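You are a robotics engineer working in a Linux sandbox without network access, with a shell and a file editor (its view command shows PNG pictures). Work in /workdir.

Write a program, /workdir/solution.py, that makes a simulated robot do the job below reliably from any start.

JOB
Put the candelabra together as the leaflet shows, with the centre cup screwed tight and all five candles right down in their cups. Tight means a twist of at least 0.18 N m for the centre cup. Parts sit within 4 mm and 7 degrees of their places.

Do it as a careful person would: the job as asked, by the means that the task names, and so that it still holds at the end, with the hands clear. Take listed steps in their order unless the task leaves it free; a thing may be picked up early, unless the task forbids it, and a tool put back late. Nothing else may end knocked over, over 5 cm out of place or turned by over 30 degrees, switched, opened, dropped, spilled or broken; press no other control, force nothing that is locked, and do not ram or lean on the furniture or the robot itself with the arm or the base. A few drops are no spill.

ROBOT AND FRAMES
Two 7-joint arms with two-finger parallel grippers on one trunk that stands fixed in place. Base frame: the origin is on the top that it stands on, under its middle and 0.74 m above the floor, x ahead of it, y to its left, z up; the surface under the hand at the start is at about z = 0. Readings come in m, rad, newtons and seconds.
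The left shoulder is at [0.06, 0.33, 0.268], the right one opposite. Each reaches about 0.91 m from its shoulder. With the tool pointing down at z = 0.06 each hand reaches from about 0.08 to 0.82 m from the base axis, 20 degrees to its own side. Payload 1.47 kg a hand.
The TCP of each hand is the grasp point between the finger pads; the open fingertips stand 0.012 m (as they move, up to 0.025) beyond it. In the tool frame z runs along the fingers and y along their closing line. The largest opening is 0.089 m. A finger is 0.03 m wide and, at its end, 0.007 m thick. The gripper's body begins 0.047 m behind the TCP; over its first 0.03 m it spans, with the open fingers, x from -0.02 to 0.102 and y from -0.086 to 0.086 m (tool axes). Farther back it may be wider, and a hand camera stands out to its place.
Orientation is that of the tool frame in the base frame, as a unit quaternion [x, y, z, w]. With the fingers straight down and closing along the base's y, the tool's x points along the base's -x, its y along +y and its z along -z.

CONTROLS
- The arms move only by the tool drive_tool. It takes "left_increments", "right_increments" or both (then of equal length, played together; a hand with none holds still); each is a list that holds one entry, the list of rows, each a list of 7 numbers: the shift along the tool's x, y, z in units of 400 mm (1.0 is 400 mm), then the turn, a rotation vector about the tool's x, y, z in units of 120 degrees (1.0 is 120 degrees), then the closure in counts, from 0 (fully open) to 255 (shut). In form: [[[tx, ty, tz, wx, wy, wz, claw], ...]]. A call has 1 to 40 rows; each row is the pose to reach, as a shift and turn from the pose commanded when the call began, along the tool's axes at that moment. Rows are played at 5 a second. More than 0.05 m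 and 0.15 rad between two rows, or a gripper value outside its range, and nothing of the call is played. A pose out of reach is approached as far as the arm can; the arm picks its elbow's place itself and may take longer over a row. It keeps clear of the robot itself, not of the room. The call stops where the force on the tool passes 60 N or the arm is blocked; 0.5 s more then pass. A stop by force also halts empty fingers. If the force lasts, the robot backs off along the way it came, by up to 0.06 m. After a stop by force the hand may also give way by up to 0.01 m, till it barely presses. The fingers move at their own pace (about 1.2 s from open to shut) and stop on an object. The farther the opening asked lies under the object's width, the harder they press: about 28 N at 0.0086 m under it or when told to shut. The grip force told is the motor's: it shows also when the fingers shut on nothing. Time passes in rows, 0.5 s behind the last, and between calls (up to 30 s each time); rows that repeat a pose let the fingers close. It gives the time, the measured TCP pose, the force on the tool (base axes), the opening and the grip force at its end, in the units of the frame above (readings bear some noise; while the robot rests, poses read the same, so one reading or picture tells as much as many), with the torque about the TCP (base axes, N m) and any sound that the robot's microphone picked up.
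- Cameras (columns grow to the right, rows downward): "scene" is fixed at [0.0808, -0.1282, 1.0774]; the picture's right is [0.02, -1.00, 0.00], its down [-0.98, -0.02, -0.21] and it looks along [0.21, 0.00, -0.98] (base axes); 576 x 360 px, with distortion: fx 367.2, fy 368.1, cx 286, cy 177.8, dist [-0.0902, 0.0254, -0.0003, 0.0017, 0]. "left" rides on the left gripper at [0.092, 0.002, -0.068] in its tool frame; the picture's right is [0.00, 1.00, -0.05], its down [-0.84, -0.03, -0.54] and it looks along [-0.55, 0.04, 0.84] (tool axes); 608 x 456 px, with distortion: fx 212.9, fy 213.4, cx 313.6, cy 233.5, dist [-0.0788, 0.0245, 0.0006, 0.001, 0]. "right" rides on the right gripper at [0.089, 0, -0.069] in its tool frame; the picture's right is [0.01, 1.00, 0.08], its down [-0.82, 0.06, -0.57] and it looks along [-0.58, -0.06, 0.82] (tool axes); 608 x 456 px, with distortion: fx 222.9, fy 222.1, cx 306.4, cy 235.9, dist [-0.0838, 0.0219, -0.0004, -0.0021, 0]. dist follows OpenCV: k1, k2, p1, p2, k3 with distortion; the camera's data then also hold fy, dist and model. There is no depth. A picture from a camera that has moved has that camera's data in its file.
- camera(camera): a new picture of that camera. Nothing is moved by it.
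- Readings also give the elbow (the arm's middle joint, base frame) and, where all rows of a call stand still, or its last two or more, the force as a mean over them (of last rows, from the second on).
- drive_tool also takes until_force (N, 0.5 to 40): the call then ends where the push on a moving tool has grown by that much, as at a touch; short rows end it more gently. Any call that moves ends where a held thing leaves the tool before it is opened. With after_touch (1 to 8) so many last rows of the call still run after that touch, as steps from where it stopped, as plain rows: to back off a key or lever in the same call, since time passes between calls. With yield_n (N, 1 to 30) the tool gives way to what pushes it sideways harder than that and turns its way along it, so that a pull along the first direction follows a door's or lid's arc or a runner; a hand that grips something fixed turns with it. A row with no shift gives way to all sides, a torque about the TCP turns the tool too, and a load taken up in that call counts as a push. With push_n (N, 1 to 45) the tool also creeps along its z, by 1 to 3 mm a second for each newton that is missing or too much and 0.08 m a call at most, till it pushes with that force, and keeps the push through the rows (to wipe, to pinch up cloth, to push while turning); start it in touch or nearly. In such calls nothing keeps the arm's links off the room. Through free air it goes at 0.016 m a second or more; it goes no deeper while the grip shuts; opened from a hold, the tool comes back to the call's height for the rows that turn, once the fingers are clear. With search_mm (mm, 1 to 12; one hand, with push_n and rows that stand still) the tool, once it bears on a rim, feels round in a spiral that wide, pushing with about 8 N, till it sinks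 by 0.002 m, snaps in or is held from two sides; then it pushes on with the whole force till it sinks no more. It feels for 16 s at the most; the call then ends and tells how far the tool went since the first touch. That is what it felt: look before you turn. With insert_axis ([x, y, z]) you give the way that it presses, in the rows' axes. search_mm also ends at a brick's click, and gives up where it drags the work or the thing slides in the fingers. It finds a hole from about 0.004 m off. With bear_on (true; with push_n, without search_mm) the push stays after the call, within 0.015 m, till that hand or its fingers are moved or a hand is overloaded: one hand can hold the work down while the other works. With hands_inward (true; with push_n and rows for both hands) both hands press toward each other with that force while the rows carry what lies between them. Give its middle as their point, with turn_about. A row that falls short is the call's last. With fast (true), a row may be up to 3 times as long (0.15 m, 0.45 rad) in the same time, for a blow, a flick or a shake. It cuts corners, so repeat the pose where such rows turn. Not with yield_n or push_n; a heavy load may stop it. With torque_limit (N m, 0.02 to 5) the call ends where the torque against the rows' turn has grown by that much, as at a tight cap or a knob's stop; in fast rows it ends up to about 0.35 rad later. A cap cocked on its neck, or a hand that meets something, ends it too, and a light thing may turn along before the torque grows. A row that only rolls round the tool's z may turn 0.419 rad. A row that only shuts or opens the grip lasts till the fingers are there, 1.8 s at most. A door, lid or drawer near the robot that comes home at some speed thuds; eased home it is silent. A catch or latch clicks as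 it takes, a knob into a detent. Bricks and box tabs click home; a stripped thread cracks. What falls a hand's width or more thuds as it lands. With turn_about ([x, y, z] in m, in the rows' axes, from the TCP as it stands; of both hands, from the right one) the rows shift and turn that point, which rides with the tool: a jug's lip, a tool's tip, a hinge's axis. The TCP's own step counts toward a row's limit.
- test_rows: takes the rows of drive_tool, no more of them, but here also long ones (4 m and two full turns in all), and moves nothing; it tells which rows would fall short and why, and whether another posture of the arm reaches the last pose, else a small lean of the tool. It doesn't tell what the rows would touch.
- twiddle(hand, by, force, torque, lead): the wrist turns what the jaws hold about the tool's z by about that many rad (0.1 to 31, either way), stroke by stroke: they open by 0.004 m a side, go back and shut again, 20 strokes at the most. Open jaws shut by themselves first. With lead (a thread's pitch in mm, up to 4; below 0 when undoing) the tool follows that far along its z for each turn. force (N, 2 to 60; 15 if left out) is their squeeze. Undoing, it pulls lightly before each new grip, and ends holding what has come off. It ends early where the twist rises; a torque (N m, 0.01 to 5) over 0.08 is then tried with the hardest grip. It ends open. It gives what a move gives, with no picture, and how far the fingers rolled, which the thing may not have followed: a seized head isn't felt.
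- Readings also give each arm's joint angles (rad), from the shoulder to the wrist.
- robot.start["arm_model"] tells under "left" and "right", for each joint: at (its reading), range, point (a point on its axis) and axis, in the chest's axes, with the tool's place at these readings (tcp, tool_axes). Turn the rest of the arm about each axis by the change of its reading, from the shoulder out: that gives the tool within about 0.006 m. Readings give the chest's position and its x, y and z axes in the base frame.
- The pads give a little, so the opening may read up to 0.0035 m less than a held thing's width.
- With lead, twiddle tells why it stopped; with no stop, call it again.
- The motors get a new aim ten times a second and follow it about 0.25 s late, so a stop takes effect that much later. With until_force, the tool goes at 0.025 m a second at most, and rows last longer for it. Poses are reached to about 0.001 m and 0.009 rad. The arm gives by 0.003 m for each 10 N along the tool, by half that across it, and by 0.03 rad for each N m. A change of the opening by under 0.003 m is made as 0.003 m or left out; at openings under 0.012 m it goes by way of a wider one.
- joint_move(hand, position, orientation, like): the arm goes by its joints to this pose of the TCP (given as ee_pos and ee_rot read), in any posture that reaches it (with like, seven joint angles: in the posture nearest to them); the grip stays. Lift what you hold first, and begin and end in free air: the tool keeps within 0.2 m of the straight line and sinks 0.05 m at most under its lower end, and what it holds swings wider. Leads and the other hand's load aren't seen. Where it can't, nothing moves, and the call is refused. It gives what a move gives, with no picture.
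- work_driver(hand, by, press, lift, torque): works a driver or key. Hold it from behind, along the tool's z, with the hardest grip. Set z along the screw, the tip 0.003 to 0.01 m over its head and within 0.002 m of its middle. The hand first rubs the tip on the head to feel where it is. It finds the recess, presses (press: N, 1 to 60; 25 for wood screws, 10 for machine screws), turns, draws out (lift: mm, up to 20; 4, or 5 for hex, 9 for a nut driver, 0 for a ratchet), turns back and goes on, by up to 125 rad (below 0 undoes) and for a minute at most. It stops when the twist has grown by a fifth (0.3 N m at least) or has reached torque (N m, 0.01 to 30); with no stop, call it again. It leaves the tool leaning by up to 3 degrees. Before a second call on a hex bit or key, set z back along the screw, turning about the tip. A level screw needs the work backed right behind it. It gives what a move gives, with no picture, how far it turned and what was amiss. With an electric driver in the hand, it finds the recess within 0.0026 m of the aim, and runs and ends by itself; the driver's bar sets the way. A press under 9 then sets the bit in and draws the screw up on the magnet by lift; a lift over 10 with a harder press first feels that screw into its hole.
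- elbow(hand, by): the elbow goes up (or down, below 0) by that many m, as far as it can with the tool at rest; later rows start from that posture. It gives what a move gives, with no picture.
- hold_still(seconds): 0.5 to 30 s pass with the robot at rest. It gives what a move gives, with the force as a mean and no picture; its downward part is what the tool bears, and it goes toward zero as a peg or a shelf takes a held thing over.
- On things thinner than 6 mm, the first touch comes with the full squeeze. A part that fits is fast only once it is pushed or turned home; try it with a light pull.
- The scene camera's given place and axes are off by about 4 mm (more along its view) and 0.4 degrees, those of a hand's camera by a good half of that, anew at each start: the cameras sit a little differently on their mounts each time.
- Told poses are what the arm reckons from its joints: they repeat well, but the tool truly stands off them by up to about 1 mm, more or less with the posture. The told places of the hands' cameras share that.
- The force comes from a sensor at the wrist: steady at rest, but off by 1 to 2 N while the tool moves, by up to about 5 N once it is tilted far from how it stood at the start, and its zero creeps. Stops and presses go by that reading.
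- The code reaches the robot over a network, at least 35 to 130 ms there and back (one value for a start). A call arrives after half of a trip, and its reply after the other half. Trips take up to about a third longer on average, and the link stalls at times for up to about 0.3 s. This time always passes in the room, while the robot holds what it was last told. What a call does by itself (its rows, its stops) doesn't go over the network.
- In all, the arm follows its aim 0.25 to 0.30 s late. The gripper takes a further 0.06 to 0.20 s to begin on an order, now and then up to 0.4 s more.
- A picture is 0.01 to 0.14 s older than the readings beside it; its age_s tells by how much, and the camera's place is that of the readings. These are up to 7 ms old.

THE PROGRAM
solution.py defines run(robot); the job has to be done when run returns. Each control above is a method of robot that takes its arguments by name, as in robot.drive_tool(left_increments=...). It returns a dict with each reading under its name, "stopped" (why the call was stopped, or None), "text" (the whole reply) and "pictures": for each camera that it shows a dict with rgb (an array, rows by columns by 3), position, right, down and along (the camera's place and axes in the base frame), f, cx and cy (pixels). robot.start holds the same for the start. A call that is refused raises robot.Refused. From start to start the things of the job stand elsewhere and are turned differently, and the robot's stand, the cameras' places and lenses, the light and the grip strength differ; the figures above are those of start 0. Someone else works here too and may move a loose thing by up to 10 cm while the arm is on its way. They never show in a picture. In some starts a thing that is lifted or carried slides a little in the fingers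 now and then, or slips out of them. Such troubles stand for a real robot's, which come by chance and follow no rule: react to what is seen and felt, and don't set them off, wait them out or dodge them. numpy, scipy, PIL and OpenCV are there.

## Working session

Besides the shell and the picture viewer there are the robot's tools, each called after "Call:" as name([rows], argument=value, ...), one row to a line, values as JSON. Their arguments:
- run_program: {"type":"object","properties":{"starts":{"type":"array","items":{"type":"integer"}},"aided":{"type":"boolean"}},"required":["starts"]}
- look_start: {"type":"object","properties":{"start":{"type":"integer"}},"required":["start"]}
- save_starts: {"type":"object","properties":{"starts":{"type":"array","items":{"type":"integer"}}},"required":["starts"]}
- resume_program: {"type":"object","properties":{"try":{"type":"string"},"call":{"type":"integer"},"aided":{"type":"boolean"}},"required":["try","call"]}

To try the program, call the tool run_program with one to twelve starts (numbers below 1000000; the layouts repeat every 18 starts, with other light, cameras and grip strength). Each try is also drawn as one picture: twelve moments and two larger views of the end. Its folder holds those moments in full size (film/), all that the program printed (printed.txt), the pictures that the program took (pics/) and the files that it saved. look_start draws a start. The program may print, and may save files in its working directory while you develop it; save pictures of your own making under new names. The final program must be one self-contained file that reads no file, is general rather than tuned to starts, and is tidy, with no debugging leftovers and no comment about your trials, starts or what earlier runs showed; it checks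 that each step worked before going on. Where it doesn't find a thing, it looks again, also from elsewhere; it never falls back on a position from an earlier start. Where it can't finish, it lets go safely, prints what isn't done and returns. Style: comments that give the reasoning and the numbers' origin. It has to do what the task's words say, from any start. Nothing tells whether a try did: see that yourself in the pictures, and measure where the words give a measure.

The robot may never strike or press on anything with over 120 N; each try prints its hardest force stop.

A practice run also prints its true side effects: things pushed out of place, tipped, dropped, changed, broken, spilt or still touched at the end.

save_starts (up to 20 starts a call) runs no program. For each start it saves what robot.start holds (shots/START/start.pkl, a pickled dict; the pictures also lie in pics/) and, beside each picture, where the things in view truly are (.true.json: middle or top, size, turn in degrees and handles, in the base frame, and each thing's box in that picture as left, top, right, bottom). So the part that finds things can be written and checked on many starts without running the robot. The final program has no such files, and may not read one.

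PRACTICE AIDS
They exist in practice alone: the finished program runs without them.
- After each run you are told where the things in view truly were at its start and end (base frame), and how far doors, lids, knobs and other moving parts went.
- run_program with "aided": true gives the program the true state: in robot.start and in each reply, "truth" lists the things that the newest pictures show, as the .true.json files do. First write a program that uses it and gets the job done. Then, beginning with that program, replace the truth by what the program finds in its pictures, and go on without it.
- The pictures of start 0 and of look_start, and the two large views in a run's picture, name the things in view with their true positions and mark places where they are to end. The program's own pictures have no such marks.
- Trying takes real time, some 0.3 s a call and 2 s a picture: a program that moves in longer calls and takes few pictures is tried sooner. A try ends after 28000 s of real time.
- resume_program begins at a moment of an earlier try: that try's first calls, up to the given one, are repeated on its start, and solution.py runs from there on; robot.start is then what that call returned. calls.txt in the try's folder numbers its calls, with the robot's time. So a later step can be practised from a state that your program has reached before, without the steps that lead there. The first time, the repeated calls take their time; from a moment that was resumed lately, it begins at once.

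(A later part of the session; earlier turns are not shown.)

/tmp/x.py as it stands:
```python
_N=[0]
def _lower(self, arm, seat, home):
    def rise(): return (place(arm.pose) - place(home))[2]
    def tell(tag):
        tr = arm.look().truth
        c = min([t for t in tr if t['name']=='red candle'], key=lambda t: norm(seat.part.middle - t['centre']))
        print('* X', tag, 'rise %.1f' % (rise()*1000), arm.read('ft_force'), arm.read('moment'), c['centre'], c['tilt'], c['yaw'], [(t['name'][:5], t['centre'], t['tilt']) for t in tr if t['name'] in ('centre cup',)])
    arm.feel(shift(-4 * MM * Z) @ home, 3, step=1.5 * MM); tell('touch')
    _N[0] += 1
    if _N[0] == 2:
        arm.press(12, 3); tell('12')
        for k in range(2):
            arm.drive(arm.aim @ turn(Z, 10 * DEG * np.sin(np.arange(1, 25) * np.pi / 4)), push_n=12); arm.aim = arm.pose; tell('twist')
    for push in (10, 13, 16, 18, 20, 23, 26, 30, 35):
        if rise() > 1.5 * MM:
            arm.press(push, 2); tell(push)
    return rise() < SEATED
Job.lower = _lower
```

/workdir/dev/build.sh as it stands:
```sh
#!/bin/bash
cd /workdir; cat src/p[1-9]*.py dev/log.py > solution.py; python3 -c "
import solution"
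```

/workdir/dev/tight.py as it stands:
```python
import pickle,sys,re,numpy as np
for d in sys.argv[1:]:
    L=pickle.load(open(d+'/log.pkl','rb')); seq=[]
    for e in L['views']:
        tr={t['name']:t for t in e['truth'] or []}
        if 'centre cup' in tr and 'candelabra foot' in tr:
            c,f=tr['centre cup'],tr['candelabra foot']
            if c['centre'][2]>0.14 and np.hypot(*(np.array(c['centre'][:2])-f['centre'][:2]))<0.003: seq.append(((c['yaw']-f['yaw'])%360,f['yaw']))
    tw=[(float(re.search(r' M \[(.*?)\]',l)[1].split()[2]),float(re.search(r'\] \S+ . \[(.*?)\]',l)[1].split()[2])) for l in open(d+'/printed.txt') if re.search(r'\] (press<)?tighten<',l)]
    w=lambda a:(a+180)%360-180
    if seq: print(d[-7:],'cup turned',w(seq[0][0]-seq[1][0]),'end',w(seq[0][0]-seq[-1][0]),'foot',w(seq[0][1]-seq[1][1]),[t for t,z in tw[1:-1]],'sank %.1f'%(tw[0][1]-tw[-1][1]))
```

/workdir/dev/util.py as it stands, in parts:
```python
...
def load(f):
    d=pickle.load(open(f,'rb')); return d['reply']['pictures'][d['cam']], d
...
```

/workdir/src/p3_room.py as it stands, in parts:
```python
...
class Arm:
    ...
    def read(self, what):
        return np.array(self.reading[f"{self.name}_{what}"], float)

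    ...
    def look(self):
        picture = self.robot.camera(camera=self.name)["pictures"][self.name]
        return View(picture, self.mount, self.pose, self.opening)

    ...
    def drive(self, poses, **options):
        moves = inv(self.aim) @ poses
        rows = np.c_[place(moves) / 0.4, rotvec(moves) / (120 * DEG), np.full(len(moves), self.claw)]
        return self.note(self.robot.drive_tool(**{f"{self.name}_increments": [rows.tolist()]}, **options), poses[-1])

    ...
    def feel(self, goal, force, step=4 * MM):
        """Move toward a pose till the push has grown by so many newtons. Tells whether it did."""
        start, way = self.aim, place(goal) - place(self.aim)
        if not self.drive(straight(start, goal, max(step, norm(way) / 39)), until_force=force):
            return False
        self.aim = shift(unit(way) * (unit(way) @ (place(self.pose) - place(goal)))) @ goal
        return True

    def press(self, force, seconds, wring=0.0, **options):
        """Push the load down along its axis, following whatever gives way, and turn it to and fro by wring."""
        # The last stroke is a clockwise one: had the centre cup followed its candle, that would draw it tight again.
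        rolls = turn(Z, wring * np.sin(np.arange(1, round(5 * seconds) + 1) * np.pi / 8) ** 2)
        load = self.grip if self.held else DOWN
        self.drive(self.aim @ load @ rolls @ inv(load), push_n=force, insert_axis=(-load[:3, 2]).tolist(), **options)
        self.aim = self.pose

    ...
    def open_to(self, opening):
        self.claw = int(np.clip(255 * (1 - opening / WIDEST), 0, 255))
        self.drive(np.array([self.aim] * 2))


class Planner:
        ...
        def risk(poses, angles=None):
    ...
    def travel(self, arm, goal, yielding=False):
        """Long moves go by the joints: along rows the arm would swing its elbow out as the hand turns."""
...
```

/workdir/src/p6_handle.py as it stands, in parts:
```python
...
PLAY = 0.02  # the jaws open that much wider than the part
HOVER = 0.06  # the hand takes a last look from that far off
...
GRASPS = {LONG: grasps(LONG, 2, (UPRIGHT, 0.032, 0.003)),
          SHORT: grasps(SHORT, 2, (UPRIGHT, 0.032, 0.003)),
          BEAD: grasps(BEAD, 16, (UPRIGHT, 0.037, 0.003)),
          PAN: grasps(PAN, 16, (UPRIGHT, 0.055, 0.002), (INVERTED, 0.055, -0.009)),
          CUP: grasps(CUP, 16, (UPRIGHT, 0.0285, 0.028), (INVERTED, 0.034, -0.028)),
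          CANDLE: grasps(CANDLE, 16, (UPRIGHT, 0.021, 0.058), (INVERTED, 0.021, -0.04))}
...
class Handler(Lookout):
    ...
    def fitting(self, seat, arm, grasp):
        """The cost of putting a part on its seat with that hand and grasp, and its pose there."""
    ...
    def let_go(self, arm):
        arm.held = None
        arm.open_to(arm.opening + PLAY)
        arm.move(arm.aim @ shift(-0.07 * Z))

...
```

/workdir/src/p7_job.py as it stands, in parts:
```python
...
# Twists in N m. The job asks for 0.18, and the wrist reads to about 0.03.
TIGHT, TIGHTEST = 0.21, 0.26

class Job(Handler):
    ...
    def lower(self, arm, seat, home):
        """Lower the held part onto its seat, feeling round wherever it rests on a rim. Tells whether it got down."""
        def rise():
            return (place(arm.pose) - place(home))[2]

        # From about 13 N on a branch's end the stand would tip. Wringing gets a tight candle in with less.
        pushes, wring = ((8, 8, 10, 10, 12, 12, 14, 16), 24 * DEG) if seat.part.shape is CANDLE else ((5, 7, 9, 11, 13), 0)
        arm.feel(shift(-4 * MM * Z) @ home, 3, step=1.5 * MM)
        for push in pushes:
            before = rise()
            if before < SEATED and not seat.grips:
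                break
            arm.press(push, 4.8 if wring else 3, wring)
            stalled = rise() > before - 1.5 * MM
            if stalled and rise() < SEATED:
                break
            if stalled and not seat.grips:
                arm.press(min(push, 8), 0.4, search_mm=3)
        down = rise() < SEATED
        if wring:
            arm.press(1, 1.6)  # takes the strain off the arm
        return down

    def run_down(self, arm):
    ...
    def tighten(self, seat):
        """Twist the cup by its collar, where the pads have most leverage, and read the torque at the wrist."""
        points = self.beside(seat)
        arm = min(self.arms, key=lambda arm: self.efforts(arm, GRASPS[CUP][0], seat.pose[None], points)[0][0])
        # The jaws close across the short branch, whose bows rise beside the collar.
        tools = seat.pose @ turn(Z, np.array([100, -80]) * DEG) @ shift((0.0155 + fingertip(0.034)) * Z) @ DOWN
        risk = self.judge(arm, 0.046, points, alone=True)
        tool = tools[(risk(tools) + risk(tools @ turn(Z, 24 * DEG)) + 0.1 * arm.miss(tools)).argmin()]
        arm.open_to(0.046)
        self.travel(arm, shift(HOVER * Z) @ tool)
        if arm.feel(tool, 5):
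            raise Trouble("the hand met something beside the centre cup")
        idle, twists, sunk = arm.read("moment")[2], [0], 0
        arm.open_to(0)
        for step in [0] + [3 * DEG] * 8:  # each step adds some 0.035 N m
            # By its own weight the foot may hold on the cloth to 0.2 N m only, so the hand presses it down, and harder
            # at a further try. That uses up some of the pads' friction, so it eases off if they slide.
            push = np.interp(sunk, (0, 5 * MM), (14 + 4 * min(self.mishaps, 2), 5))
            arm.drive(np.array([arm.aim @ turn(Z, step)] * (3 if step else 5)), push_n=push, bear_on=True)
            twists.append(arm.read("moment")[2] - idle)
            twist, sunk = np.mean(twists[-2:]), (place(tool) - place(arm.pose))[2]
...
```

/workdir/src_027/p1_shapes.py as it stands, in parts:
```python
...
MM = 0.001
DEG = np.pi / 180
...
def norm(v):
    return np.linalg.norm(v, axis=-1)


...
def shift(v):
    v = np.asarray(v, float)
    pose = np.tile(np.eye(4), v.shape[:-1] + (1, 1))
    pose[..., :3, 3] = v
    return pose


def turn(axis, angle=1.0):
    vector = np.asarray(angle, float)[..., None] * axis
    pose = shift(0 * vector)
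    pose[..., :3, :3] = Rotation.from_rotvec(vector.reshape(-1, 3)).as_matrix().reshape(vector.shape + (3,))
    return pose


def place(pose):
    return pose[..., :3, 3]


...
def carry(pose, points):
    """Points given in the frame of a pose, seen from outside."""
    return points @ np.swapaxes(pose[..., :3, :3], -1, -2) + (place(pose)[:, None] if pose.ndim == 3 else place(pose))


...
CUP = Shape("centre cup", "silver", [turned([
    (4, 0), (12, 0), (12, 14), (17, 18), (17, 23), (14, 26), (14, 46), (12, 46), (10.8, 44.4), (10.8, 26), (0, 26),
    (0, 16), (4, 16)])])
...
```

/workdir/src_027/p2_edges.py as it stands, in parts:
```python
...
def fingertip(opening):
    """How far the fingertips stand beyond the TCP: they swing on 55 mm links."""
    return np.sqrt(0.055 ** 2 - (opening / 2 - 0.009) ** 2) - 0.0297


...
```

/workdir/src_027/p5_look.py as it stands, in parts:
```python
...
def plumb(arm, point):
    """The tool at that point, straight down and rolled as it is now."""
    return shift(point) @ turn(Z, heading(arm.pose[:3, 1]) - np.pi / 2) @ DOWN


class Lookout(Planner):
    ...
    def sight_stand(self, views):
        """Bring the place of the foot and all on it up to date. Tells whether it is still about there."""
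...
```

```bash
cd /workdir && cat dev/resume.py; echo ------; cat dev/log.py; echo -----; grep -n "fingertip" src/p2_edges.py | head; sed -n '/^def fingertip/,/^class/p' src/p2_edges.py
```

```text
# usage: resume.py RUN SNAP  -> solution.py that carries on from that snapshot
import sys,pickle,base64,subprocess
subprocess.run('/workdir/dev/build.sh')
L=pickle.load(open(sys.argv[1]+'/log.pkl','rb')); tag,call,blob=L['snaps'][int(sys.argv[2])]
open('/workdir/solution.py','a').write(f'''
import base64 as _b64
_BLOB = {base64.b64encode(blob)!r}
def _jinit(self, robot):
    SH = {{s.name: s for s in (FOOT, *KIT)}}
    class U(_pk.Unpickler):
        def persistent_load(s, p): return {{'shape':lambda:SH[p[1]],'class':lambda:globals()[p[1]],'none':lambda:None,'robot':lambda:robot}}[p[0]]()
    job, extra = U(_io.BytesIO(_zlib.decompress(_b64.b64decode(_BLOB)))).load()
    self.__dict__.update(job.__dict__); _LOG_JOB[:] = [self]; _LOG['calls'] = {call}
Job.__init__ = _jinit
Job.prepare = lambda self: None
''' + (open(sys.argv[3]).read() if len(sys.argv)>3 else ''))
print('resume at call',call,tag)
------


# ======================= development logging (not part of the final program) =======================
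import pickle as _pk, time as _time
np.set_printoptions(suppress=True, precision=2, linewidth=220)
_LOG = {'views': [], 'calls': 0}
def _save():
    _pk.dump(_LOG, open('log.pkl', 'wb'))
_look = Arm.look
def _look2(self):
    r = self.robot.camera(camera=self.name); p = r['pictures'][self.name]; _LOG['calls'] += 1
    v = View(p, self.mount, self.pose, self.opening); v.index = len(_LOG['views']); v.truth = r.get('truth')
    job = _LOG_JOB[0] if _LOG_JOB else None
    _LOG['views'].append(dict(cam=self.name, pic={k: x for k, x in p.items() if k != 'rgb'}, tool=self.pose, opening=self.opening, mount=self.mount.error.copy(),
        truth=r.get('truth'), call=_LOG['calls'], level=job.table.level if job else 0, things=[(t.shape.name, t.pose.copy(), t is self.held) for t in job.things] if job else []))
    print(f'  [{_LOG["calls"]}] look {v.index} {self.name}')
    return v
_LOG_JOB = []
Arm.look = _look2
def lean_and_yaw(pose):
    axis = np.cross(-Z, pose[:3, 2])
    lean = unit(axis) * np.arctan2(norm(axis), -pose[2, 2])
    return lean, heading((turn(-lean) @ pose @ DOWN)[:3, 0])
_note = Arm.note
def _note2(self, reading, aim=None):
    _LOG['calls'] += 1
    r = _note(self, reading, aim)
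    import sys
    names = []; f = sys._getframe(1)
    while f and len(names) < 3:
        if not f.f_code.co_name.startswith('_') and f.f_code.co_name not in ('drive', 'swing', 'run', '<module>'): names.append(f.f_code.co_name)
        f = f.f_back
    lean, yaw = lean_and_yaw(self.pose)
    extra = {k: v for k, v in reading.items() if not k.startswith(('left', 'right', 'chest', 'head', 'stopped in')) and k not in ('text', 'pictures', 'truth', 'time', 'stopped')}
    print(f'    [{_LOG["calls"]}]', '<'.join(names), self.name[0], (place(self.pose) * 1000).round(1), 'e', ((place(self.pose) - place(self.aim)) * 1000).round(1), 'yaw %.1f lean %.1f' % (yaw / DEG, norm(lean) / DEG), 'F', self.read('ft_force'), 'M', self.read('moment'), 'op %.1f' % (self.opening * 1000),
          'q', self.read('joint angles').round(1), 't', reading['time'], ('STOP ' + r[:70]) if r else '', extra or '')
    return r
Arm.note = _note2
import io as _io, zlib as _zlib
class _P(_pk.Pickler):
    def persistent_id(self, o):
        if isinstance(o, Shape): return ('shape', o.name)
        if isinstance(o, type) and globals().get(o.__name__) is o and o.__module__ == Shape.__module__: return ('class', o.__name__)
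        if isinstance(o, View): return ('none',)
        if _LOG_JOB and o is _LOG_JOB[0].robot: return ('robot',)
def _snap(tag, extra=None):
    if not _LOG_JOB: return
    f = _io.BytesIO(); _P(f).dump((_LOG_JOB[0], extra)); S = _LOG.setdefault('snaps', [])
    S.append((tag, _LOG['calls'], _zlib.compress(f.getvalue(), 1))); return len(S) - 1
_tinit = Trouble.__init__
def _tinit2(self, *a):
    import sys
    loc = {k: v for k, v in sys._getframe(1).f_locals.items() if isinstance(v, (Arm, Thing, Seat)) or isinstance(v, np.ndarray) and v.size <= 16}
    print('  TROUBLE', *a, '[snap %s]' % _snap(a[0] if a else '', loc)); _tinit(self, *a)
Trouble.__init__ = _tinit2
_pinit = Planner.__init__
def _pinit2(self, robot):
    _pinit(self, robot); _LOG_JOB[:] = [self]; _LOG['start'] = {k: v for k, v in robot.start.items() if k != 'pictures'}
Planner.__init__ = _pinit2
_NAMES = {'bead': 'spacer bead', 'candle': 'red candle', 'foot': 'candelabra foot'}
def _err(t):
    for e in _LOG['views'][::-1][:12]:
        c = [x for x in e['truth'] or [] if x['name'] == _NAMES.get(t.shape.name, t.shape.name)]
        if c:
            x = min(c, key=lambda x: norm(t.middle - x['centre']))
            if norm(t.middle - x['centre']) > 0.03 and len(c) < KIT.get(t.shape, 1): continue
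            s = 'err %s' % ((t.middle - x['centre']) * 1000).round(1)
            if t.shape in (LONG, SHORT, FOOT): s += ' yaw %.1f' % (wrap(heading(t.pose[:3, 0]) - x['yaw'] * DEG, np.pi / 2) / DEG)
            return s + ' tilt %.1f/%d' % (np.arccos(min(1, t.pose[2, 2])) / DEG, x['tilt'])
    return 'at %s tilt %.1f yaw %.1f' % ((t.middle * 1000).round(1), np.arccos(min(1, t.pose[2, 2])) / DEG, heading(t.pose[:3, 0]) / DEG)
def _wrap(owner, name, after, before=None):
    f = owner[name] if isinstance(owner, dict) else getattr(owner, name)
    def g(*a, **k):
        b = before(*a, **k) if before else None
        t = _time.process_time(); r = f(*a, **k)
        s = after(r, b, *a, **k)
        if s: print('*', name, s, '(%.1fs)' % (_time.process_time() - t))
        return r
    g.__code__ = g.__code__.replace(co_name='_g')
    owner.__setitem__(name, g) if isinstance(owner, dict) else setattr(owner, name, g)
import sys as _sys
_wrap(globals(), 'track', lambda r, b, g, *a, **k: None if _sys._getframe(2).f_code.co_name in ('identify', 'prop_up', 'has_strayed') else '%s %.2f %s' % (g[0].shape.name, r, _err(g[0])))
_wrap(globals(), 'candidates', lambda r, b, s, *a: '%s %s' % (s.name, [round(float(x[0]), 2) for x in r[:KIT.get(s, 1) + 3]]))
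_wrap(Job, 'identify', lambda r, b, j, t: '%s %.2f %s' % (t.shape.name, r, _err(t)))
_wrap(Job, 'find', lambda r, b, *a, **k: '; '.join(t.shape.name + ' ' + _err(t) for t in r))
_wrap(Job, 'has_strayed', lambda r, b, j, t, v: r and t.shape.name + ' ' + _err(t))
_wrap(Job, 'calibrate', lambda r, b, j: ' '.join('%s %s %s' % (arm.name, place(arm.mount.error) * 1000, rotvec(arm.mount.error) / DEG) for arm in j.arms) + ' level %.1f foot %s' % (j.table.level * 1000, _err(j.foot)))
_wrap(Job, 'nudge', lambda r, b, j, t: '%s from %s to %s' % (t.shape.name, b, t.middle), lambda j, t: t.middle)
_wrap(Job, 'rehearse', lambda r, b, j: str([round(float(x[0]), 2) for x in r]) + " reach " + str([round(float(x[1]), 2) for x in r]))
_wrap(Job, 'plan', lambda r, b, j, seat, *a, **k: r.arm and '#%s %s %s slant %.0f cost %.2f from %s/%.0f to %s/%.0f %s' % ([s.part for s in j.seats].index(seat.part), seat.part.shape.name, r.arm.name, np.arctan2(r.grasp.tool[2, 0], -r.grasp.tool[2, 2]) / DEG, r.cost, place(r.start), np.arccos(r.start[2, 2].clip(-1, 1)) / DEG, place(r.goal), np.arccos(r.goal[2, 2].clip(-1, 1)) / DEG, r.kind))
_wrap(Job, 'gauge', lambda r, b, j, seat, views: '%s rise %s agree %.2f %s' % (seat.part.shape.name, r and round(r * 1000, 1), agreement([seat.part], views, others=j.things)[0], _err(seat.part)))
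_wrap(Job, 'sight_held', lambda r, b, j, arm, v: '%s agree %.2f moved %s %s %s' % (arm.held.shape.name, agreement([Thing(arm.held.shape, v.tool @ arm.grip)], [v])[0], ((carry(arm.grip, arm.held.shape.middle) - carry(b, arm.held.shape.middle)) * 1000).round(1), (rotvec(arm.grip @ inv(b)) / DEG).round(1), _err(Thing(arm.held.shape, v.tool @ arm.grip))), lambda j, arm, v: arm.grip.copy())
_wrap(Job, 'lower', lambda r, b, j, arm, seat, home: '%s %s calls %d off(tool) %s' % (arm.held.shape.name, r, _LOG['calls'] - b, (place(inv(home) @ arm.pose) * 1000).round(1)), lambda *a: _LOG['calls'])
_wrap(Job, 'sight_post', lambda r, b, j, v: _err(j.foot))
for _n in ('advance', 'set_aside', 'tighten', 'recover'): _wrap(Job, _n, lambda *a: None, lambda j, seat, n=_n: print('* ====', n, seat.part.shape.name, 'after call', _LOG['calls'], '[snap %s]' % _snap(n, seat)))
_run = run
def run(robot):
    t = _time.process_time()
    try: _run(robot)
    finally:
        _save(); print(' ' * 3000); print('cpu', round(_time.process_time() - t), 'calls', _LOG['calls'], 'views', len(_LOG['views']))
-----
10:def fingertip(opening):
11:    """How far the fingertips stand beyond the TCP: they swing on 55 mm links."""
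17:    half, tip = opening / 2, fingertip(opening)
def fingertip(opening):
    """How far the fingertips stand beyond the TCP: they swing on 55 mm links."""
    return np.sqrt(0.055 ** 2 - (opening / 2 - 0.009) ** 2) - 0.0297


def hand_boxes(opening):
    """Low and high corners; the first six boxes are the fingers."""
    half, tip = opening / 2, fingertip(opening)
    finger = np.array([[(-0.016, half, tip - 0.036), (0.016, half + 0.012, tip)],
                       [(-0.016, half - 0.003, tip - 0.05), (0.016, half + 0.024, tip - 0.036)],
                       [(-0.016, half - 0.003, -0.09), (0.016, half + 0.04, tip - 0.05)]])
    body = [[(-0.029, -0.052, -0.15), (0.029, 0.052, -0.047)],
            [(-0.04, -0.045, -0.29), (0.04, 0.045, -0.14)],  # wrist
            [(0.07, -0.016, -0.1), (0.112, 0.016, -0.06)],  # camera
            [(0.03, -0.006, -0.13), (0.08, 0.006, -0.085)],  # its bracket
            [(-0.055, -0.016, -0.12), (-0.03, 0.016, -0.084)]]  # the box on the hand's back
    return np.concatenate([finger, np.sort(finger * (1, -1, 1), axis=1), body])


# ---------------------------------------------------------------------------
# Pictures, and fitting the shapes to their edges. Polished metal takes any
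# colour from its surroundings, so places are measured by edges alone.
# ---------------------------------------------------------------------------

class Thing:
```

```bash
cd /workdir && for r in 100 101 116 104; do grep -E "==== tighten" runs/028_start$r/printed.txt; grep -E "\] (press<)?(open_to<|feel<)?tighten<" runs/028_start$r/printed.txt | sed -E 's/ q \[.*//' | cut -c1-200 | tail -n +3; done; python3 dev/tight.py runs/027_start* runs/024_start* 2>&1
```

```text
* ==== tighten centre cup after call 271 [snap 9]
    [275] open_to<tighten<persist r [368.  194.6 186.1] e [-0.4  0.4 -0.1] yaw -102.9 lean 0.1 F [-1.1  0.4  0.8] M [-0.07 -0.05 -0.02] op 33.7
    [276] tighten<persist<work r [368.3 195.  185.7] e [-0.1  0.8 -0.5] yaw -102.8 lean 0.3 F [-3.7 -3.8 13.6] M [-0.15  0.04  0.01] op 33.7
    [277] tighten<persist<work r [368.5 195.3 184.7] e [ 0.1  1.1 -1.5] yaw -105.7 lean 0.2 F [-3.4 -3.3 12.2] M [-0.11  0.05  0.07] op 33.7
    [278] tighten<persist<work r [368.5 195.4 184.4] e [ 0.1  1.2 -1.8] yaw -108.4 lean 0.4 F [-3.3 -2.5 11.1] M [-0.1  -0.01  0.15] op 33.7
    [279] tighten<persist<work r [368.6 195.5 184.4] e [ 0.2  1.3 -1.8] yaw -111.5 lean 0.3 F [-3.3 -2.7 10.9] M [-0.12 -0.02  0.17] op 33.7
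    [280] tighten<persist<work r [368.6 195.4 184.2] e [ 0.2  1.2 -2. ] yaw -114.4 lean 0.8 F [-1.7 -0.3 10.2] M [-0.07 -0.04  0.21] op 33.7
    [281] tighten<persist<work r [368.7 195.6 183.9] e [ 0.3  1.4 -2.3] yaw -117.3 lean 0.6 F [-1.2  0.6  8.8] M [-0.07 -0.13  0.24] op 33.7
    [282] tighten<persist<work r [368.8 195.6 183.5] e [ 0.4  1.4 -2.7] yaw -120.6 lean 0.5 F [-1.4  0.9  9. ] M [-0.07 -0.08  0.18] op 33.7
    [283] tighten<persist<work r [368.7 195.8 183.1] e [ 0.3  1.6 -3.1] yaw -123.5 lean 0.5 F [-1.7  0.9  8.9] M [-0.04 -0.05  0.19] op 34.0
    [284] tighten<persist<work r [368.8 195.6 182.3] e [0. 0. 0.] yaw -126.7 lean 0.3 F [-2.1 -0.8  8. ] M [-0.09 -0.1   0.15] op 33.7
    [285] press<tighten<persist r [368.8 195.4 182.3] e [ 0.  -0.2  0. ] yaw -126.9 lean 0.1 F [0.1 2.7 1.7] M [ 0.06 -0.07  0.02] op 33.7
* ==== tighten centre cup after call 162 [snap 5]
    [166] open_to<tighten<persist r [335.   94.4 187.2] e [ 0.1 -0.3  0. ] yaw -93.1 lean 0.3 F [-0.4 -0.2  0.2] M [0.02 0.   0.02] op 34.0
    [167] tighten<persist<work r [335.1  94.5 187.2] e [ 0.2 -0.2  0. ] yaw -93.2 lean 0.2 F [-4.8 -6.6 14. ] M [-0.14  0.12 -0.05] op 34.0
    [168] tighten<persist<work r [335.   95.3 186.1] e [ 0.1  0.6 -1.1] yaw -96.0 lean 0.3 F [-4.  -4.5 12.8] M [-0.14  0.11  0.02] op 33.6
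    [169] tighten<persist<work r [335.   95.4 185.9] e [ 0.1  0.7 -1.3] yaw -98.6 lean 0.5 F [-3.6 -4.2 11.2] M [-0.09  0.02  0.11] op 33.6
    [170] tighten<persist<work r [335.1  95.5 185.7] e [ 0.2  0.8 -1.5] yaw -101.9 lean 0.3 F [-3.4 -4.  11.3] M [-0.12  0.08  0.15] op 33.6
    [171] tighten<persist<work r [335.4  95.4 185.5] e [ 0.5  0.7 -1.7] yaw -104.8 lean 0.4 F [-3.5 -3.9 11.2] M [-0.13 -0.04  0.16] op 33.6
    [172] tighten<persist<work r [335.4  95.7 185.4] e [ 0.5  1.  -1.8] yaw -107.8 lean 0.3 F [-3.4 -3.7 10.8] M [-0.03  0.05  0.18] op 33.6
    [173] tighten<persist<work r [336.1  95.7 184.7] e [ 1.2  1.  -2.5] yaw -110.8 lean 0.6 F [-2.1 -3.4 10.7] M [-0.03  0.09  0.17] op 33.6
    [174] tighten<persist<work r [336.2  95.7 184.7] e [ 1.3  1.  -2.5] yaw -113.7 lean 0.2 F [-1.7 -2.4  8.9] M [-0.06 -0.08  0.22] op 33.6
    [175] tighten<persist<work r [336.3  95.7 184.6] e [ 1.4  1.  -2.6] yaw -116.7 lean 0.4 F [-1.8 -2.3  8.8] M [-0.05 -0.07  0.22] op 33.6
    [176] press<tighten<persist r [336.3  95.7 184.6] e [ 1.4  1.  -2.6] yaw -116.8 lean 0.2 F [1.6 2.6 0.7] M [ 0.06 -0.13  0.17] op 33.6
* ==== tighten centre cup after call 208 [snap 6]
    [212] open_to<tighten<persist r [ 386.2 -155.7  184.2] e [-0.2 -0.1  0.1] yaw 142.2 lean 0.1 F [-0.3 -0.6  0. ] M [0.02 0.03 0.01] op 34.0
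    [213] tighten<persist<work r [ 386.4 -155.6  184.2] e [-0.   0.   0.1] yaw 142.2 lean 0.1 F [-7.4 -4.2 14.3] M [-0.09  0.19  0.01] op 34.0
    [214] tighten<persist<work r [ 386.4 -155.4  184.2] e [-0.   0.2  0.1] yaw 139.8 lean 0.2 F [-6.9 -5.  14.6] M [0.01 0.22 0.13] op 34.0
    [215] tighten<persist<work r [ 386.5 -155.2  184.1] e [0.1 0.4 0. ] yaw 136.8 lean 0.2 F [-6.9 -4.2 14.4] M [-0.09  0.24  0.12] op 34.0
    [216] tighten<persist<work r [ 386.4 -155.1  184. ] e [-0.   0.5 -0.1] yaw 133.7 lean 0.2 F [-6.6 -3.7 13.9] M [-0.08  0.23  0.15] op 34.0
    [217] tighten<persist<work r [ 386.7 -155.2  183.2] e [ 0.3  0.4 -0.9] yaw 130.6 lean 0.1 F [-6.7 -4.4 14. ] M [-0.07  0.2   0.14] op 34.0
    [218] tighten<persist<work r [ 386.7 -155.1  182.8] e [ 0.3  0.5 -1.3] yaw 127.7 lean 0.0 F [-5.2 -2.4 11.3] M [0.06 0.17 0.17] op 34.0
    [219] tighten<persist<work r [ 386.8 -155.2  182.7] e [ 0.4  0.4 -1.4] yaw 124.9 lean 0.0 F [-4.2 -2.2 11.1] M [0.   0.21 0.22] op 33.7
    [220] tighten<persist<work r [ 386.8 -155.6  181.9] e [ 0.4  0.  -2.2] yaw 121.8 lean 0.2 F [-3.4 -4.1 11.4] M [-0.02  0.1   0.17] op 33.7
    [221] tighten<persist<work r [ 386.6 -155.4  181.7] e [ 0.2  0.2 -2.4] yaw 118.8 lean 0.5 F [-2.6 -3.5  9.1] M [0.01 0.07 0.27] op 33.7
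    [222] press<tighten<persist r [ 386.4 -155.6  181.7] e [-0.   0.  -2.4] yaw 118.5 lean 0.3 F [ 2.9 -0.8 -0.3] M [ 0.12 -0.06  0.09] op 33.7
* ==== tighten centre cup after call 199 [snap 8]
    [203] open_to<tighten<persist r [ 372.1 -257.3  180.2] e [-0.4  0.1  0. ] yaw 122.4 lean 0.1 F [-0.7 -0.7  0.9] M [ 0.03  0.06 -0.01] op 33.8
    [204] tighten<persist<work r [ 374.9 -256.5  180.4] e [2.4 0.9 0.2] yaw 122.4 lean 0.1 F [-3.7 -2.1 15.3] M [-0.07  0.27  0.02] op 33.8
    [205] tighten<persist<work r [ 374.9 -256.4  180.3] e [2.4 1.  0.1] yaw 119.4 lean 0.3 F [-2.9 -1.8 15.2] M [-0.07  0.34  0.12] op 33.8
    [206] tighten<persist<work r [ 375.  -256.4  180.3] e [2.5 1.  0.1] yaw 116.6 lean 0.3 F [-3.1 -1.8 15.2] M [-0.05  0.32  0.11] op 33.8
    [207] tighten<persist<work r [ 375.1 -256.3  180.3] e [2.6 1.1 0.1] yaw 113.9 lean 0.3 F [-2.4  0.3 14.8] M [-0.02  0.32  0.1 ] op 33.8
    [208] tighten<persist<work r [ 375.4 -256.4  180.3] e [2.9 1.  0.1] yaw 110.8 lean 0.4 F [-1.3  0.2 14.4] M [-0.02  0.36  0.22] op 33.8
    [209] tighten<persist<work r [ 375.8 -256.9  180.1] e [ 3.3  0.5 -0.1] yaw 107.8 lean 0.3 F [-0.2 -0.1 13.2] M [-0.09  0.11  0.25] op 33.8
    [210] tighten<persist<work r [ 376.1 -256.4  180.1] e [ 3.6  1.  -0.1] yaw 105.1 lean 0.3 F [ 0.2 -0.7 13.4] M [-0.04  0.16  0.22] op 33.8
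    [211] tighten<persist<work r [ 376.2 -256.4  180.2] e [3.7 1.  0. ] yaw 101.7 lean 0.4 F [ 0.1 -0.5 13.3] M [-0.06  0.17  0.23] op 33.8
    [212] tighten<persist<work r [ 376.5 -256.4  180.2] e [0. 0. 0.] yaw 98.8 lean 0.5 F [ 0.7  1.1 12.8] M [0.   0.15 0.2 ] op 33.8
    [213] press<tighten<persist r [ 372.6 -257.6  180.1] e [0. 0. 0.] yaw 98.3 lean 0.3 F [1.8 0.9 0.4] M [ 0.09 -0.2   0.  ] op 33.8
start12 cup turned 15.0 end 14.0 foot 0.0 [0.16, 0.18, 0.14, 0.19, 0.22, 0.28, 0.31] sank 0.5
start14 cup turned 14.0 end 15.0 foot 3.0 [0.14, 0.15, 0.17, 0.14, 0.25, 0.33] sank 0.4
start18 cup turned 8.0 end 8.0 foot 0.0 [0.04, 0.1, 0.18, 0.21, 0.24, 0.26, 0.29] sank 3.6
start21 cup turned 18.0 end 18.0 foot 2.0 [0.1, 0.14, 0.18, 0.21, 0.22, 0.23, 0.32] sank 0.1
_start3 cup turned 16.0 end 16.0 foot 1.0 [0.15, 0.17, 0.2, 0.26, 0.26, 0.31] sank 0.2
start32 cup turned 16.0 end 16.0 foot 3.0 [0.1, 0.11, 0.18, 0.19, 0.21, 0.19, 0.28, 0.33] sank 1.2
start34 cup turned 20.0 end 19.0 foot 0.0 [0.12, 0.15, 0.18, 0.19, 0.22, 0.29, 0.33] sank 0.0
start35 cup turned 17.0 end 17.0 foot 1.0 [0.15, 0.18, 0.14, 0.25, 0.26, 0.28, 0.35] sank 0.6
start36 cup turned 17.0 end 17.0 foot 0.0 [0.16, 0.18, 0.2, 0.19, 0.27, 0.26, 0.32] sank 1.7
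start39 cup turned 18.0 end 18.0 foot 0.0 [0.1, 0.12, 0.15, 0.17, 0.2, 0.22, 0.25, 0.26] sank 1.8
_start6 cup turned 11.0 end 11.0 foot 1.0 [0.19, 0.2, 0.25, 0.28] sank 0.1
_start7 cup turned 11.0 end 12.0 foot 0.0 [0.2, 0.25, 0.26, 0.28, 0.32] sank 0.2
start14 cup turned 18.0 end 18.0 foot 2.0 [0.15, 0.15, 0.18, 0.22, 0.2, 0.29, 0.37] sank 0.5
start16 cup turned 14.0 end 14.0 foot -1.0 [0.15, 0.17, 0.2, 0.28, 0.25, 0.3] sank 1.6
start17 cup turned 15.0 end 15.0 foot 1.0 [0.14, 0.15, 0.19, 0.23, 0.26, 0.3] sank 0.6
start18 cup turned 9.0 end 10.0 foot 0.0 [0.1, 0.1, 0.1, 0.05, 0.13, 0.18, 0.19, 0.21, 0.15, -0.07, 0.01, 0.09, 0.07, 0.03, -0.01, -0.02, 0.2, 0.25] sank 35.2
start19 cup turned 15.0 end 14.0 foot 8.0 [0.15, 0.16, 0.2, 0.23, 0.27, 0.24, 0.23, 0.33] sank 0.8
start21 cup turned 16.0 end 16.0 foot 2.0 [0.14, 0.18, 0.23, 0.24, 0.28, 0.33] sank -0.3
start22 cup turned 17.0 end 17.0 foot 1.0 [0.14, 0.15, 0.18, 0.19, 0.25, 0.27] sank 0.2
start26 cup turned 16.0 end 16.0 foot 2.0 [0.13, 0.18, 0.21, 0.25, 0.2, 0.28, 0.3] sank 0.9
_start3 cup turned 15.0 end 16.0 foot 3.0 [0.12, 0.15, 0.14, 0.21, 0.26, 0.24, 0.29, 0.23] sank 1.1
start32 cup turned 15.0 end 16.0 foot 3.0 [0.14, 0.15, 0.18, 0.23, 0.27, 0.33] sank 0.5
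start33 cup turned 17.0 end 17.0 foot 1.0 [0.15, 0.13, 0.2, 0.25, 0.21, 0.35] sank 0.0
start35 cup turned 16.0 end 16.0 foot 0.0 [0.15, 0.17, 0.21, 0.22, 0.27, 0.28] sank 0.2
```

```bash
cd /workdir && cp -r src src_028 && cat > dev/x_ledge.py <<'EOF'

def _tighten(self, seat):
    grasp = GRASPS[CUP][0]
    (_, pose), arm = min(((self.fitting(seat, arm, grasp), arm) for arm in self.arms), key=lambda o: o[0][0])
    tool = shift(-1 * MM * Z) @ pose @ grasp.tool
    arm.open_to(grasp.width + PLAY)
    self.travel(arm, shift(HOVER * Z) @ tool)
    arm.feel(tool, 5)
    arm.open_to(0)
    for push in (10, 20, 30):
        arm.drive(np.array([arm.aim] * 5), push_n=push, bear_on=True)
    for step in [3 * DEG] * 11:
        arm.drive(np.array([arm.aim @ turn(Z, step)] * 3), push_n=30, bear_on=True)
        if arm.read("moment")[2] > 0.38: break
    arm.press(1, 2.4)
    self.let_go(arm)
    self.sight_stand([arm.look()])
def _work(self):
    _tighten(self, self.seats[3])
Job.work = _work
Job.withdraw = lambda self: None
EOF
python3 dev/resume.py runs/028_start100 9 dev/x_ledge.py
```

```text
resume at call 271 tighten
```

Call:
resume_program(try="028_start100", call=271, aided=true)

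```text
start 100: the program ran to its end; ended at 730 s after 22 calls; force stops 0; side effects: none; picture: runs/029_start100/film.png
truly, at the start (base frame, m): long branch middle [0.55, 0.266, 0.017], turned -124.0 degrees; spacer bead middle [0.195, 0.0, 0.007], turned -54.0 degrees; short branch middle [0.512, -0.011, 0.017], turned 129.0 degrees; drip pan middle [0.235, 0.275, 0.002], turned 73.0 degrees; drip pan middle [0.405, 0.382, 0.002], turned -155.0 degrees; drip pan middle [0.485, 0.548, 0.002], turned 114.0 degrees; drip pan middle [0.59, 0.483, 0.002], turned 71.0 degrees; red candle middle [0.129, 0.177, 0.05], turned 85.0 degrees; red candle middle [0.082, 0.139, 0.05], turned -134.0 degrees; red candle middle [0.035, 0.102, 0.05], turned 128.0 degrees; red candle middle [0.143, 0.111, 0.05], turned -5.0 degrees; red candle middle [0.096, 0.073, 0.05], turned 87.0 degrees; centre cup middle [0.347, 0.038, 0.019], turned -131.0 degrees; candelabra foot middle [0.368, 0.195, 0.077], turned -113.0 degrees; leaflet middle [0.732, 0.184, 0.129], turned -136.0 degrees
truly, at the end (base frame, m): long branch middle [0.365, 0.193, 0.112], turned -23.0 degrees; spacer bead middle [0.364, 0.192, 0.118], turned -11.0 degrees; short branch middle [0.364, 0.193, 0.15], turned -114.0 degrees; drip pan middle [0.34, -0.039, 0.002], turned 165.0 degrees; drip pan middle [0.405, 0.382, 0.002], turned -155.0 degrees; drip pan middle [0.485, 0.548, 0.002], turned 114.0 degrees; drip pan middle [0.59, 0.483, 0.002], turned 71.0 degrees; red candle middle [0.129, 0.177, 0.05], turned 85.0 degrees; red candle middle [0.082, 0.139, 0.05], turned -134.0 degrees; red candle middle [0.035, 0.102, 0.05], turned 128.0 degrees; red candle middle [0.143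, 0.111, 0.05], turned -5.0 degrees; red candle middle [0.096, 0.073, 0.05], turned 87.0 degrees; centre cup middle [0.364, 0.193, 0.168], turned -31.0 degrees; candelabra foot middle [0.364, 0.193, 0.077], turned -113.0 degrees; candle holder block middle [0.1, 0.116, 0.008], turned -141.0 degrees; leaflet middle [0.732, 0.184, 0.129], turned -136.0 degrees
                                                                                                                                                                                                                                                                                                                                                                                                                                                                                                                                                                                                                                                                                                                                                                                                                                                                                                                                                                                                                                                                                                                                                                                                                                                                                                                                                                                                                                                                                                                                                                                                                                                                                                                                                                                                                                                                                                                                                                                                                                                                                                                       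                                                                                                                                                                                                                                                                                                                                                                                                                                                    
cpu 1 calls 293 views 1
```

```bash
cd /workdir && sed -E 's/ q \[.*\] t / t /' runs/029_start100/printed.txt | cut -c1-220 | head -30; cat > dev/cupyaw.py <<'EOF'
import pickle,sys
for d in sys.argv[1:]:
    L=pickle.load(open(d+'/log.pkl','rb')); out=[]
    for e in L['views']:
        tr={t['name']:t for t in e['truth'] or []}
        if 'centre cup' in tr and 'candelabra foot' in tr and tr['centre cup']['centre'][2]>0.14:
            c,f=tr['centre cup'],tr['candelabra foot']; s=((c['yaw']-f['yaw'])%360,f['yaw'],[round(x*1000) for x in f['centre'][:2]])
            if not out or out[-1][1]!=s: out.append((e['call'],s))
    print(d,out[:12])
EOF
python3 dev/cupyaw.py runs/028_start100 runs/029_start100
```

```text
    [272] open_to r [368.2 194.5 268.6] e [-0.2  0.3 -0.6] yaw -121.1 lean 0.3 F [-0.3  0.5  0.4] M [-0.06 -0.06 -0.01] op 49.0 t 698.1  
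    [273] travel r [368.2 194.  257.9] e [-0.2 -0.2 -0.1] yaw -135.3 lean 0.1 F [-0.8  0.5  0. ] M [-0.06 -0.11 -0.01] op 49.0 t 699.4  
    [274] feel r [368.1 194.2 197.6] e [-0.3  0.  -0.4] yaw -135.3 lean 0.1 F [-0.4  0.3  0.5] M [-0.04 -0.06  0.  ] op 49.0 t 703.2  
    [275] open_to r [367.9 194.3 197.9] e [-0.5  0.1 -0.1] yaw -135.3 lean 0.3 F [-0.9  0.9  0.7] M [-0.04 -0.05  0.  ] op 28.9 t 704.9  
    [276]  r [368.6 194.8 196.4] e [ 0.2  0.6 -1.6] yaw -135.4 lean 0.3 F [-1.8 -0.2  8.4] M [-0.14 -0.05 -0.03] op 28.9 t 706.6  
    [277]  r [369.  195.4 194.1] e [0. 0. 0.] yaw -135.3 lean 0.5 F [-5.3 -6.7 20.9] M [-0.26  0.04 -0.03] op 29.2 t 708.2  
    [278]  r [369.2 195.6 193.9] e [ 0.2  0.2 -0.2] yaw -135.4 lean 0.7 F [ -7.8 -10.1  30.1] M [-0.4   0.08 -0.07] op 29.2 t 709.8  
    [279]  r [370.  196.1 193.9] e [ 1.   0.7 -0.2] yaw -138.3 lean 0.8 F [-6.  -9.1 29.3] M [-0.36  0.01  0.04] op 29.2 t 711.0  
    [280]  r [370.8 196.8 194.1] e [1.8 1.4 0. ] yaw -141.5 lean 0.6 F [-4.2 -6.2 29. ] M [-0.39  0.07  0.08] op 29.2 t 712.2  
    [281]  r [371.3 196.8 194. ] e [ 2.3  1.4 -0.1] yaw -144.3 lean 1.1 F [-3.8 -6.5 29.7] M [-0.4   0.02  0.1 ] op 29.2 t 713.5  
    [282]  r [371.4 196.7 194. ] e [ 2.4  1.3 -0.1] yaw -147.2 lean 1.1 F [-4.3 -7.6 30.1] M [-0.38  0.03  0.17] op 29.2 t 714.7  
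    [283]  r [371.6 196.7 194. ] e [ 2.6  1.3 -0.1] yaw -149.9 lean 0.8 F [-4.3 -7.5 30.1] M [-0.37  0.02  0.19] op 29.2 t 715.9  
    [284]  r [372.3 196.7 194. ] e [ 3.3  1.3 -0.1] yaw -153.4 lean 0.8 F [-2.9 -6.6 29.7] M [-0.35 -0.02  0.21] op 29.2 t 717.1  
    [285]  r [372.8 196.7 194. ] e [0. 0. 0.] yaw -156.2 lean 1.2 F [-1.3 -4.9 30.4] M [-0.41  0.05  0.22] op 29.2 t 718.4  
    [286]  r [372.8 196.6 194.1] e [ 0.  -0.1  0.1] yaw -159.3 lean 1.0 F [-1.1 -5.  30.4] M [-0.41 -0.01  0.23] op 29.2 t 719.6  
    [287]  r [373.7 196.5 194.1] e [ 0.9 -0.2  0.1] yaw -162.3 lean 1.1 F [ 0.8 -3.9 28.7] M [-0.46 -0.08  0.23] op 29.2 t 720.8  
    [288]  r [374.3 196.  194. ] e [ 1.5 -0.7  0. ] yaw -165.4 lean 1.1 F [ 0.4 -4.4 30. ] M [-0.45  0.    0.23] op 29.2 t 722.0  
    [289]  r [375.  195.9 193.5] e [ 2.2 -0.8 -0.5] yaw -168.2 lean 1.0 F [ 1.6 -4.2 29.8] M [-0.44  0.    0.25] op 29.6 t 723.3  
    [290] press r [371.4 193.8 194.2] e [-1.4 -2.9  0.2] yaw -168.6 lean 0.1 F [2.7 3.1 1.1] M [-0.03 -0.16 -0.02] op 28.9 t 726.3  
    [291] open_to<let_go r [371.5 193.9 194.1] e [ 0.1  0.1 -0.1] yaw -168.6 lean 0.1 F [-0.6  0.3  0.4] M [-0.03 -0.09 -0.01] op 49.3 t 728.1  
    [292] move<let_go r [367.7 194.3 263.4] e [-3.6  0.5 -0.8] yaw -168.6 lean 0.1 F [-0.5  0.4  0.5] M [-0.05 -0.08 -0.01] op 49.3 t 729.8  
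  [293] look 0 right
* track foot 0.64 err [ 0.7 -0.8  0.9] yaw -0.2 tilt 0.0/0 (0.1s)
Not done: a drip pan is not in its place; a drip pan is not in its place; a drip pan is not in its place; a drip pan is not in its place; a candle is not in its place; a candle is not in its place; a candle is not in its
                                                                                                                                                                                                                            
cpu 1 calls 293 views 1
runs/028_start100 [(259, (99.0, -113.0, [368, 194])), (271, (92.0, -113.0, [368, 194])), (288, (79.0, -113.0, [368, 195])), (436, (80.0, -112.0, [368, 193])), (541, (80.0, -113.0, [367, 193])), (609, (79.0, -113.0, [367, 193])), (647, (80.0, -113.0, [367, 193]))]
runs/029_start100 [(293, (82.0, -113.0, [364, 193]))]
```

```bash
cd /workdir && cat dev/edit.py && python3 - <<'EOF'
exec(open('dev/edit.py').read())
s=open('src/p7_job.py').read()
a=s.index("        idle, twists, sunk = arm.read(\"moment\")[2], [0], 0")
b=s.index("        arm.press(1, 1.6)\n        self.let_go(arm)\n        if not self.sight_stand([arm.look()])")
s=s[:a]+'''        idle, twists, sunk = arm.read("moment")[2], [0, 0], 0
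        arm.open_to(0)
        for count, step in enumerate([0, 0] + [3 * DEG] * 14):  # each step adds some 0.03 N m
            # By its weight alone the foot would turn on the cloth, so the hand presses it down, harder at each step.
            # That uses up some of the pads' friction, so it eases off as they slide: the push settles where both hold best.
            push = np.clip(9 + 2 * count - 8 * sunk / MM, 3, 26)
            arm.drive(np.array([arm.aim @ turn(Z, step)] * 3), push_n=push, bear_on=True)
            twists.append(arm.read("moment")[2] - idle)
            twist, sunk = np.mean(twists[-3:]), (place(tool) - place(arm.pose))[2]
            if sunk > 8 * MM:  # the fingers are about to reach the branch below
                break
            self.tight |= bool(twist > TIGHT)
            if twist > TIGHTEST:
                break
'''+s[b:]
s=s.replace("TIGHT, TIGHTEST = 0.21, 0.26","TIGHT, TIGHTEST = 0.2, 0.255").replace("risk(tools @ turn(Z, 24 * DEG))","risk(tools @ turn(Z, 42 * DEG))").replace("np.array([100, -80]) * DEG","np.array([110, -70]) * DEG")
open('src/p7_job.py','w').write(s)
EOF
cat > dev/x_tight.py <<'EOF'

def _work(self):
    seat = self.seats[3]
    self.tighten(seat)
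    arm = min(self.arms, key=lambda a: norm(place(a.pose) - place(seat.pose)))
    tool = plumb(arm, carry(seat.pose, (0.0155 + fingertip(0.034)) * Z))
    arm.open_to(0.046); arm.feel(tool, 5); arm.open_to(0)
    arm.drive(np.array([arm.aim] * 5), push_n=PUSH, bear_on=True)
    for step in [-2 * DEG] * 8:
        arm.drive(np.array([arm.aim @ turn(Z, step)] * 4), push_n=PUSH, bear_on=True)
    arm.press(1, 1.6); self.let_go(arm); arm.look()
Job.work = _work
Job.withdraw = lambda self: None
Job.undone = lambda self: []
EOF
(cat dev/x_tight.py; echo "PUSH = 3") > /tmp/x.py; python3 dev/resume.py runs/028_start100 9 /tmp/x.py
```

```text
import sys
def sub(f,a,b,n=1):
    s=open('/workdir/src/'+f).read() if '/' not in f else open(f).read()
    assert s.count(a)==n,(f,a[:60],s.count(a))
    open('/workdir/src/'+f if '/' not in f else f,'w').write(s.replace(a,b))
def between(f,a,b,new):
    p='/workdir/src/'+f; s=open(p).read(); i=s.index(a); j=s.index(b,i) if b else len(s)
    open(p,'w').write(s[:i]+new+s[j:])
resume at call 271 tighten
```

Call:
resume_program(try="028_start100", call=271, aided=true)

```text
start 100: the program ran to its end; ended at 755 s after 40 calls; force stops 0; side effects: none; picture: runs/030_start100/film.png
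truly, at the start (base frame, m): long branch middle [0.55, 0.266, 0.017], turned -124.0 degrees; spacer bead middle [0.195, 0.0, 0.007], turned -54.0 degrees; short branch middle [0.512, -0.011, 0.017], turned 129.0 degrees; drip pan middle [0.235, 0.275, 0.002], turned 73.0 degrees; drip pan middle [0.405, 0.382, 0.002], turned -155.0 degrees; drip pan middle [0.485, 0.548, 0.002], turned 114.0 degrees; drip pan middle [0.59, 0.483, 0.002], turned 71.0 degrees; red candle middle [0.129, 0.177, 0.05], turned 85.0 degrees; red candle middle [0.082, 0.139, 0.05], turned -134.0 degrees; red candle middle [0.035, 0.102, 0.05], turned 128.0 degrees; red candle middle [0.143, 0.111, 0.05], turned -5.0 degrees; red candle middle [0.096, 0.073, 0.05], turned 87.0 degrees; centre cup middle [0.347, 0.038, 0.019], turned -131.0 degrees; candelabra foot middle [0.368, 0.195, 0.077], turned -113.0 degrees; leaflet middle [0.732, 0.184, 0.129], turned -136.0 degrees
truly, at the end (base frame, m): long branch middle [0.369, 0.194, 0.112], turned -23.0 degrees; spacer bead middle [0.368, 0.193, 0.118], turned -11.0 degrees; short branch middle [0.368, 0.194, 0.15], turned -113.0 degrees; drip pan middle [0.34, -0.039, 0.002], turned 165.0 degrees; drip pan middle [0.405, 0.382, 0.002], turned -155.0 degrees; drip pan middle [0.485, 0.548, 0.002], turned 114.0 degrees; drip pan middle [0.59, 0.483, 0.002], turned 71.0 degrees; red candle middle [0.129, 0.177, 0.05], turned 85.0 degrees; red candle middle [0.082, 0.139, 0.05], turned -134.0 degrees; red candle middle [0.035, 0.102, 0.05], turned 128.0 degrees; red candle middle [0.143, 0.111, 0.05], turned -5.0 degrees; red candle middle [0.096, 0.073, 0.05], turned 87.0 degrees; centre cup middle [0.368, 0.194, 0.168], turned -21.0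 degrees; candelabra foot middle [0.368, 0.194, 0.077], turned -113.0 degrees; candle holder block middle [0.1, 0.116, 0.008], turned -141.0 degrees; leaflet middle [0.732, 0.184, 0.129], turned -136.0 degrees
                                                                                                                                                                                                                                                                                                                                                                                                                                                                                                                                                                                                                                                                                                                                                                                                                                                                                                                                                                                                                                                                                                                                                                                                                                                                                                                                                                                                                                                                                                                                                                                                                                                                                                                                                                                                                                                                                                                                                                                                                                                                                                                                                                                                                                                                              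                                                                                                                                                                                                                                                                                             
cpu 1 calls 311 views 2
```

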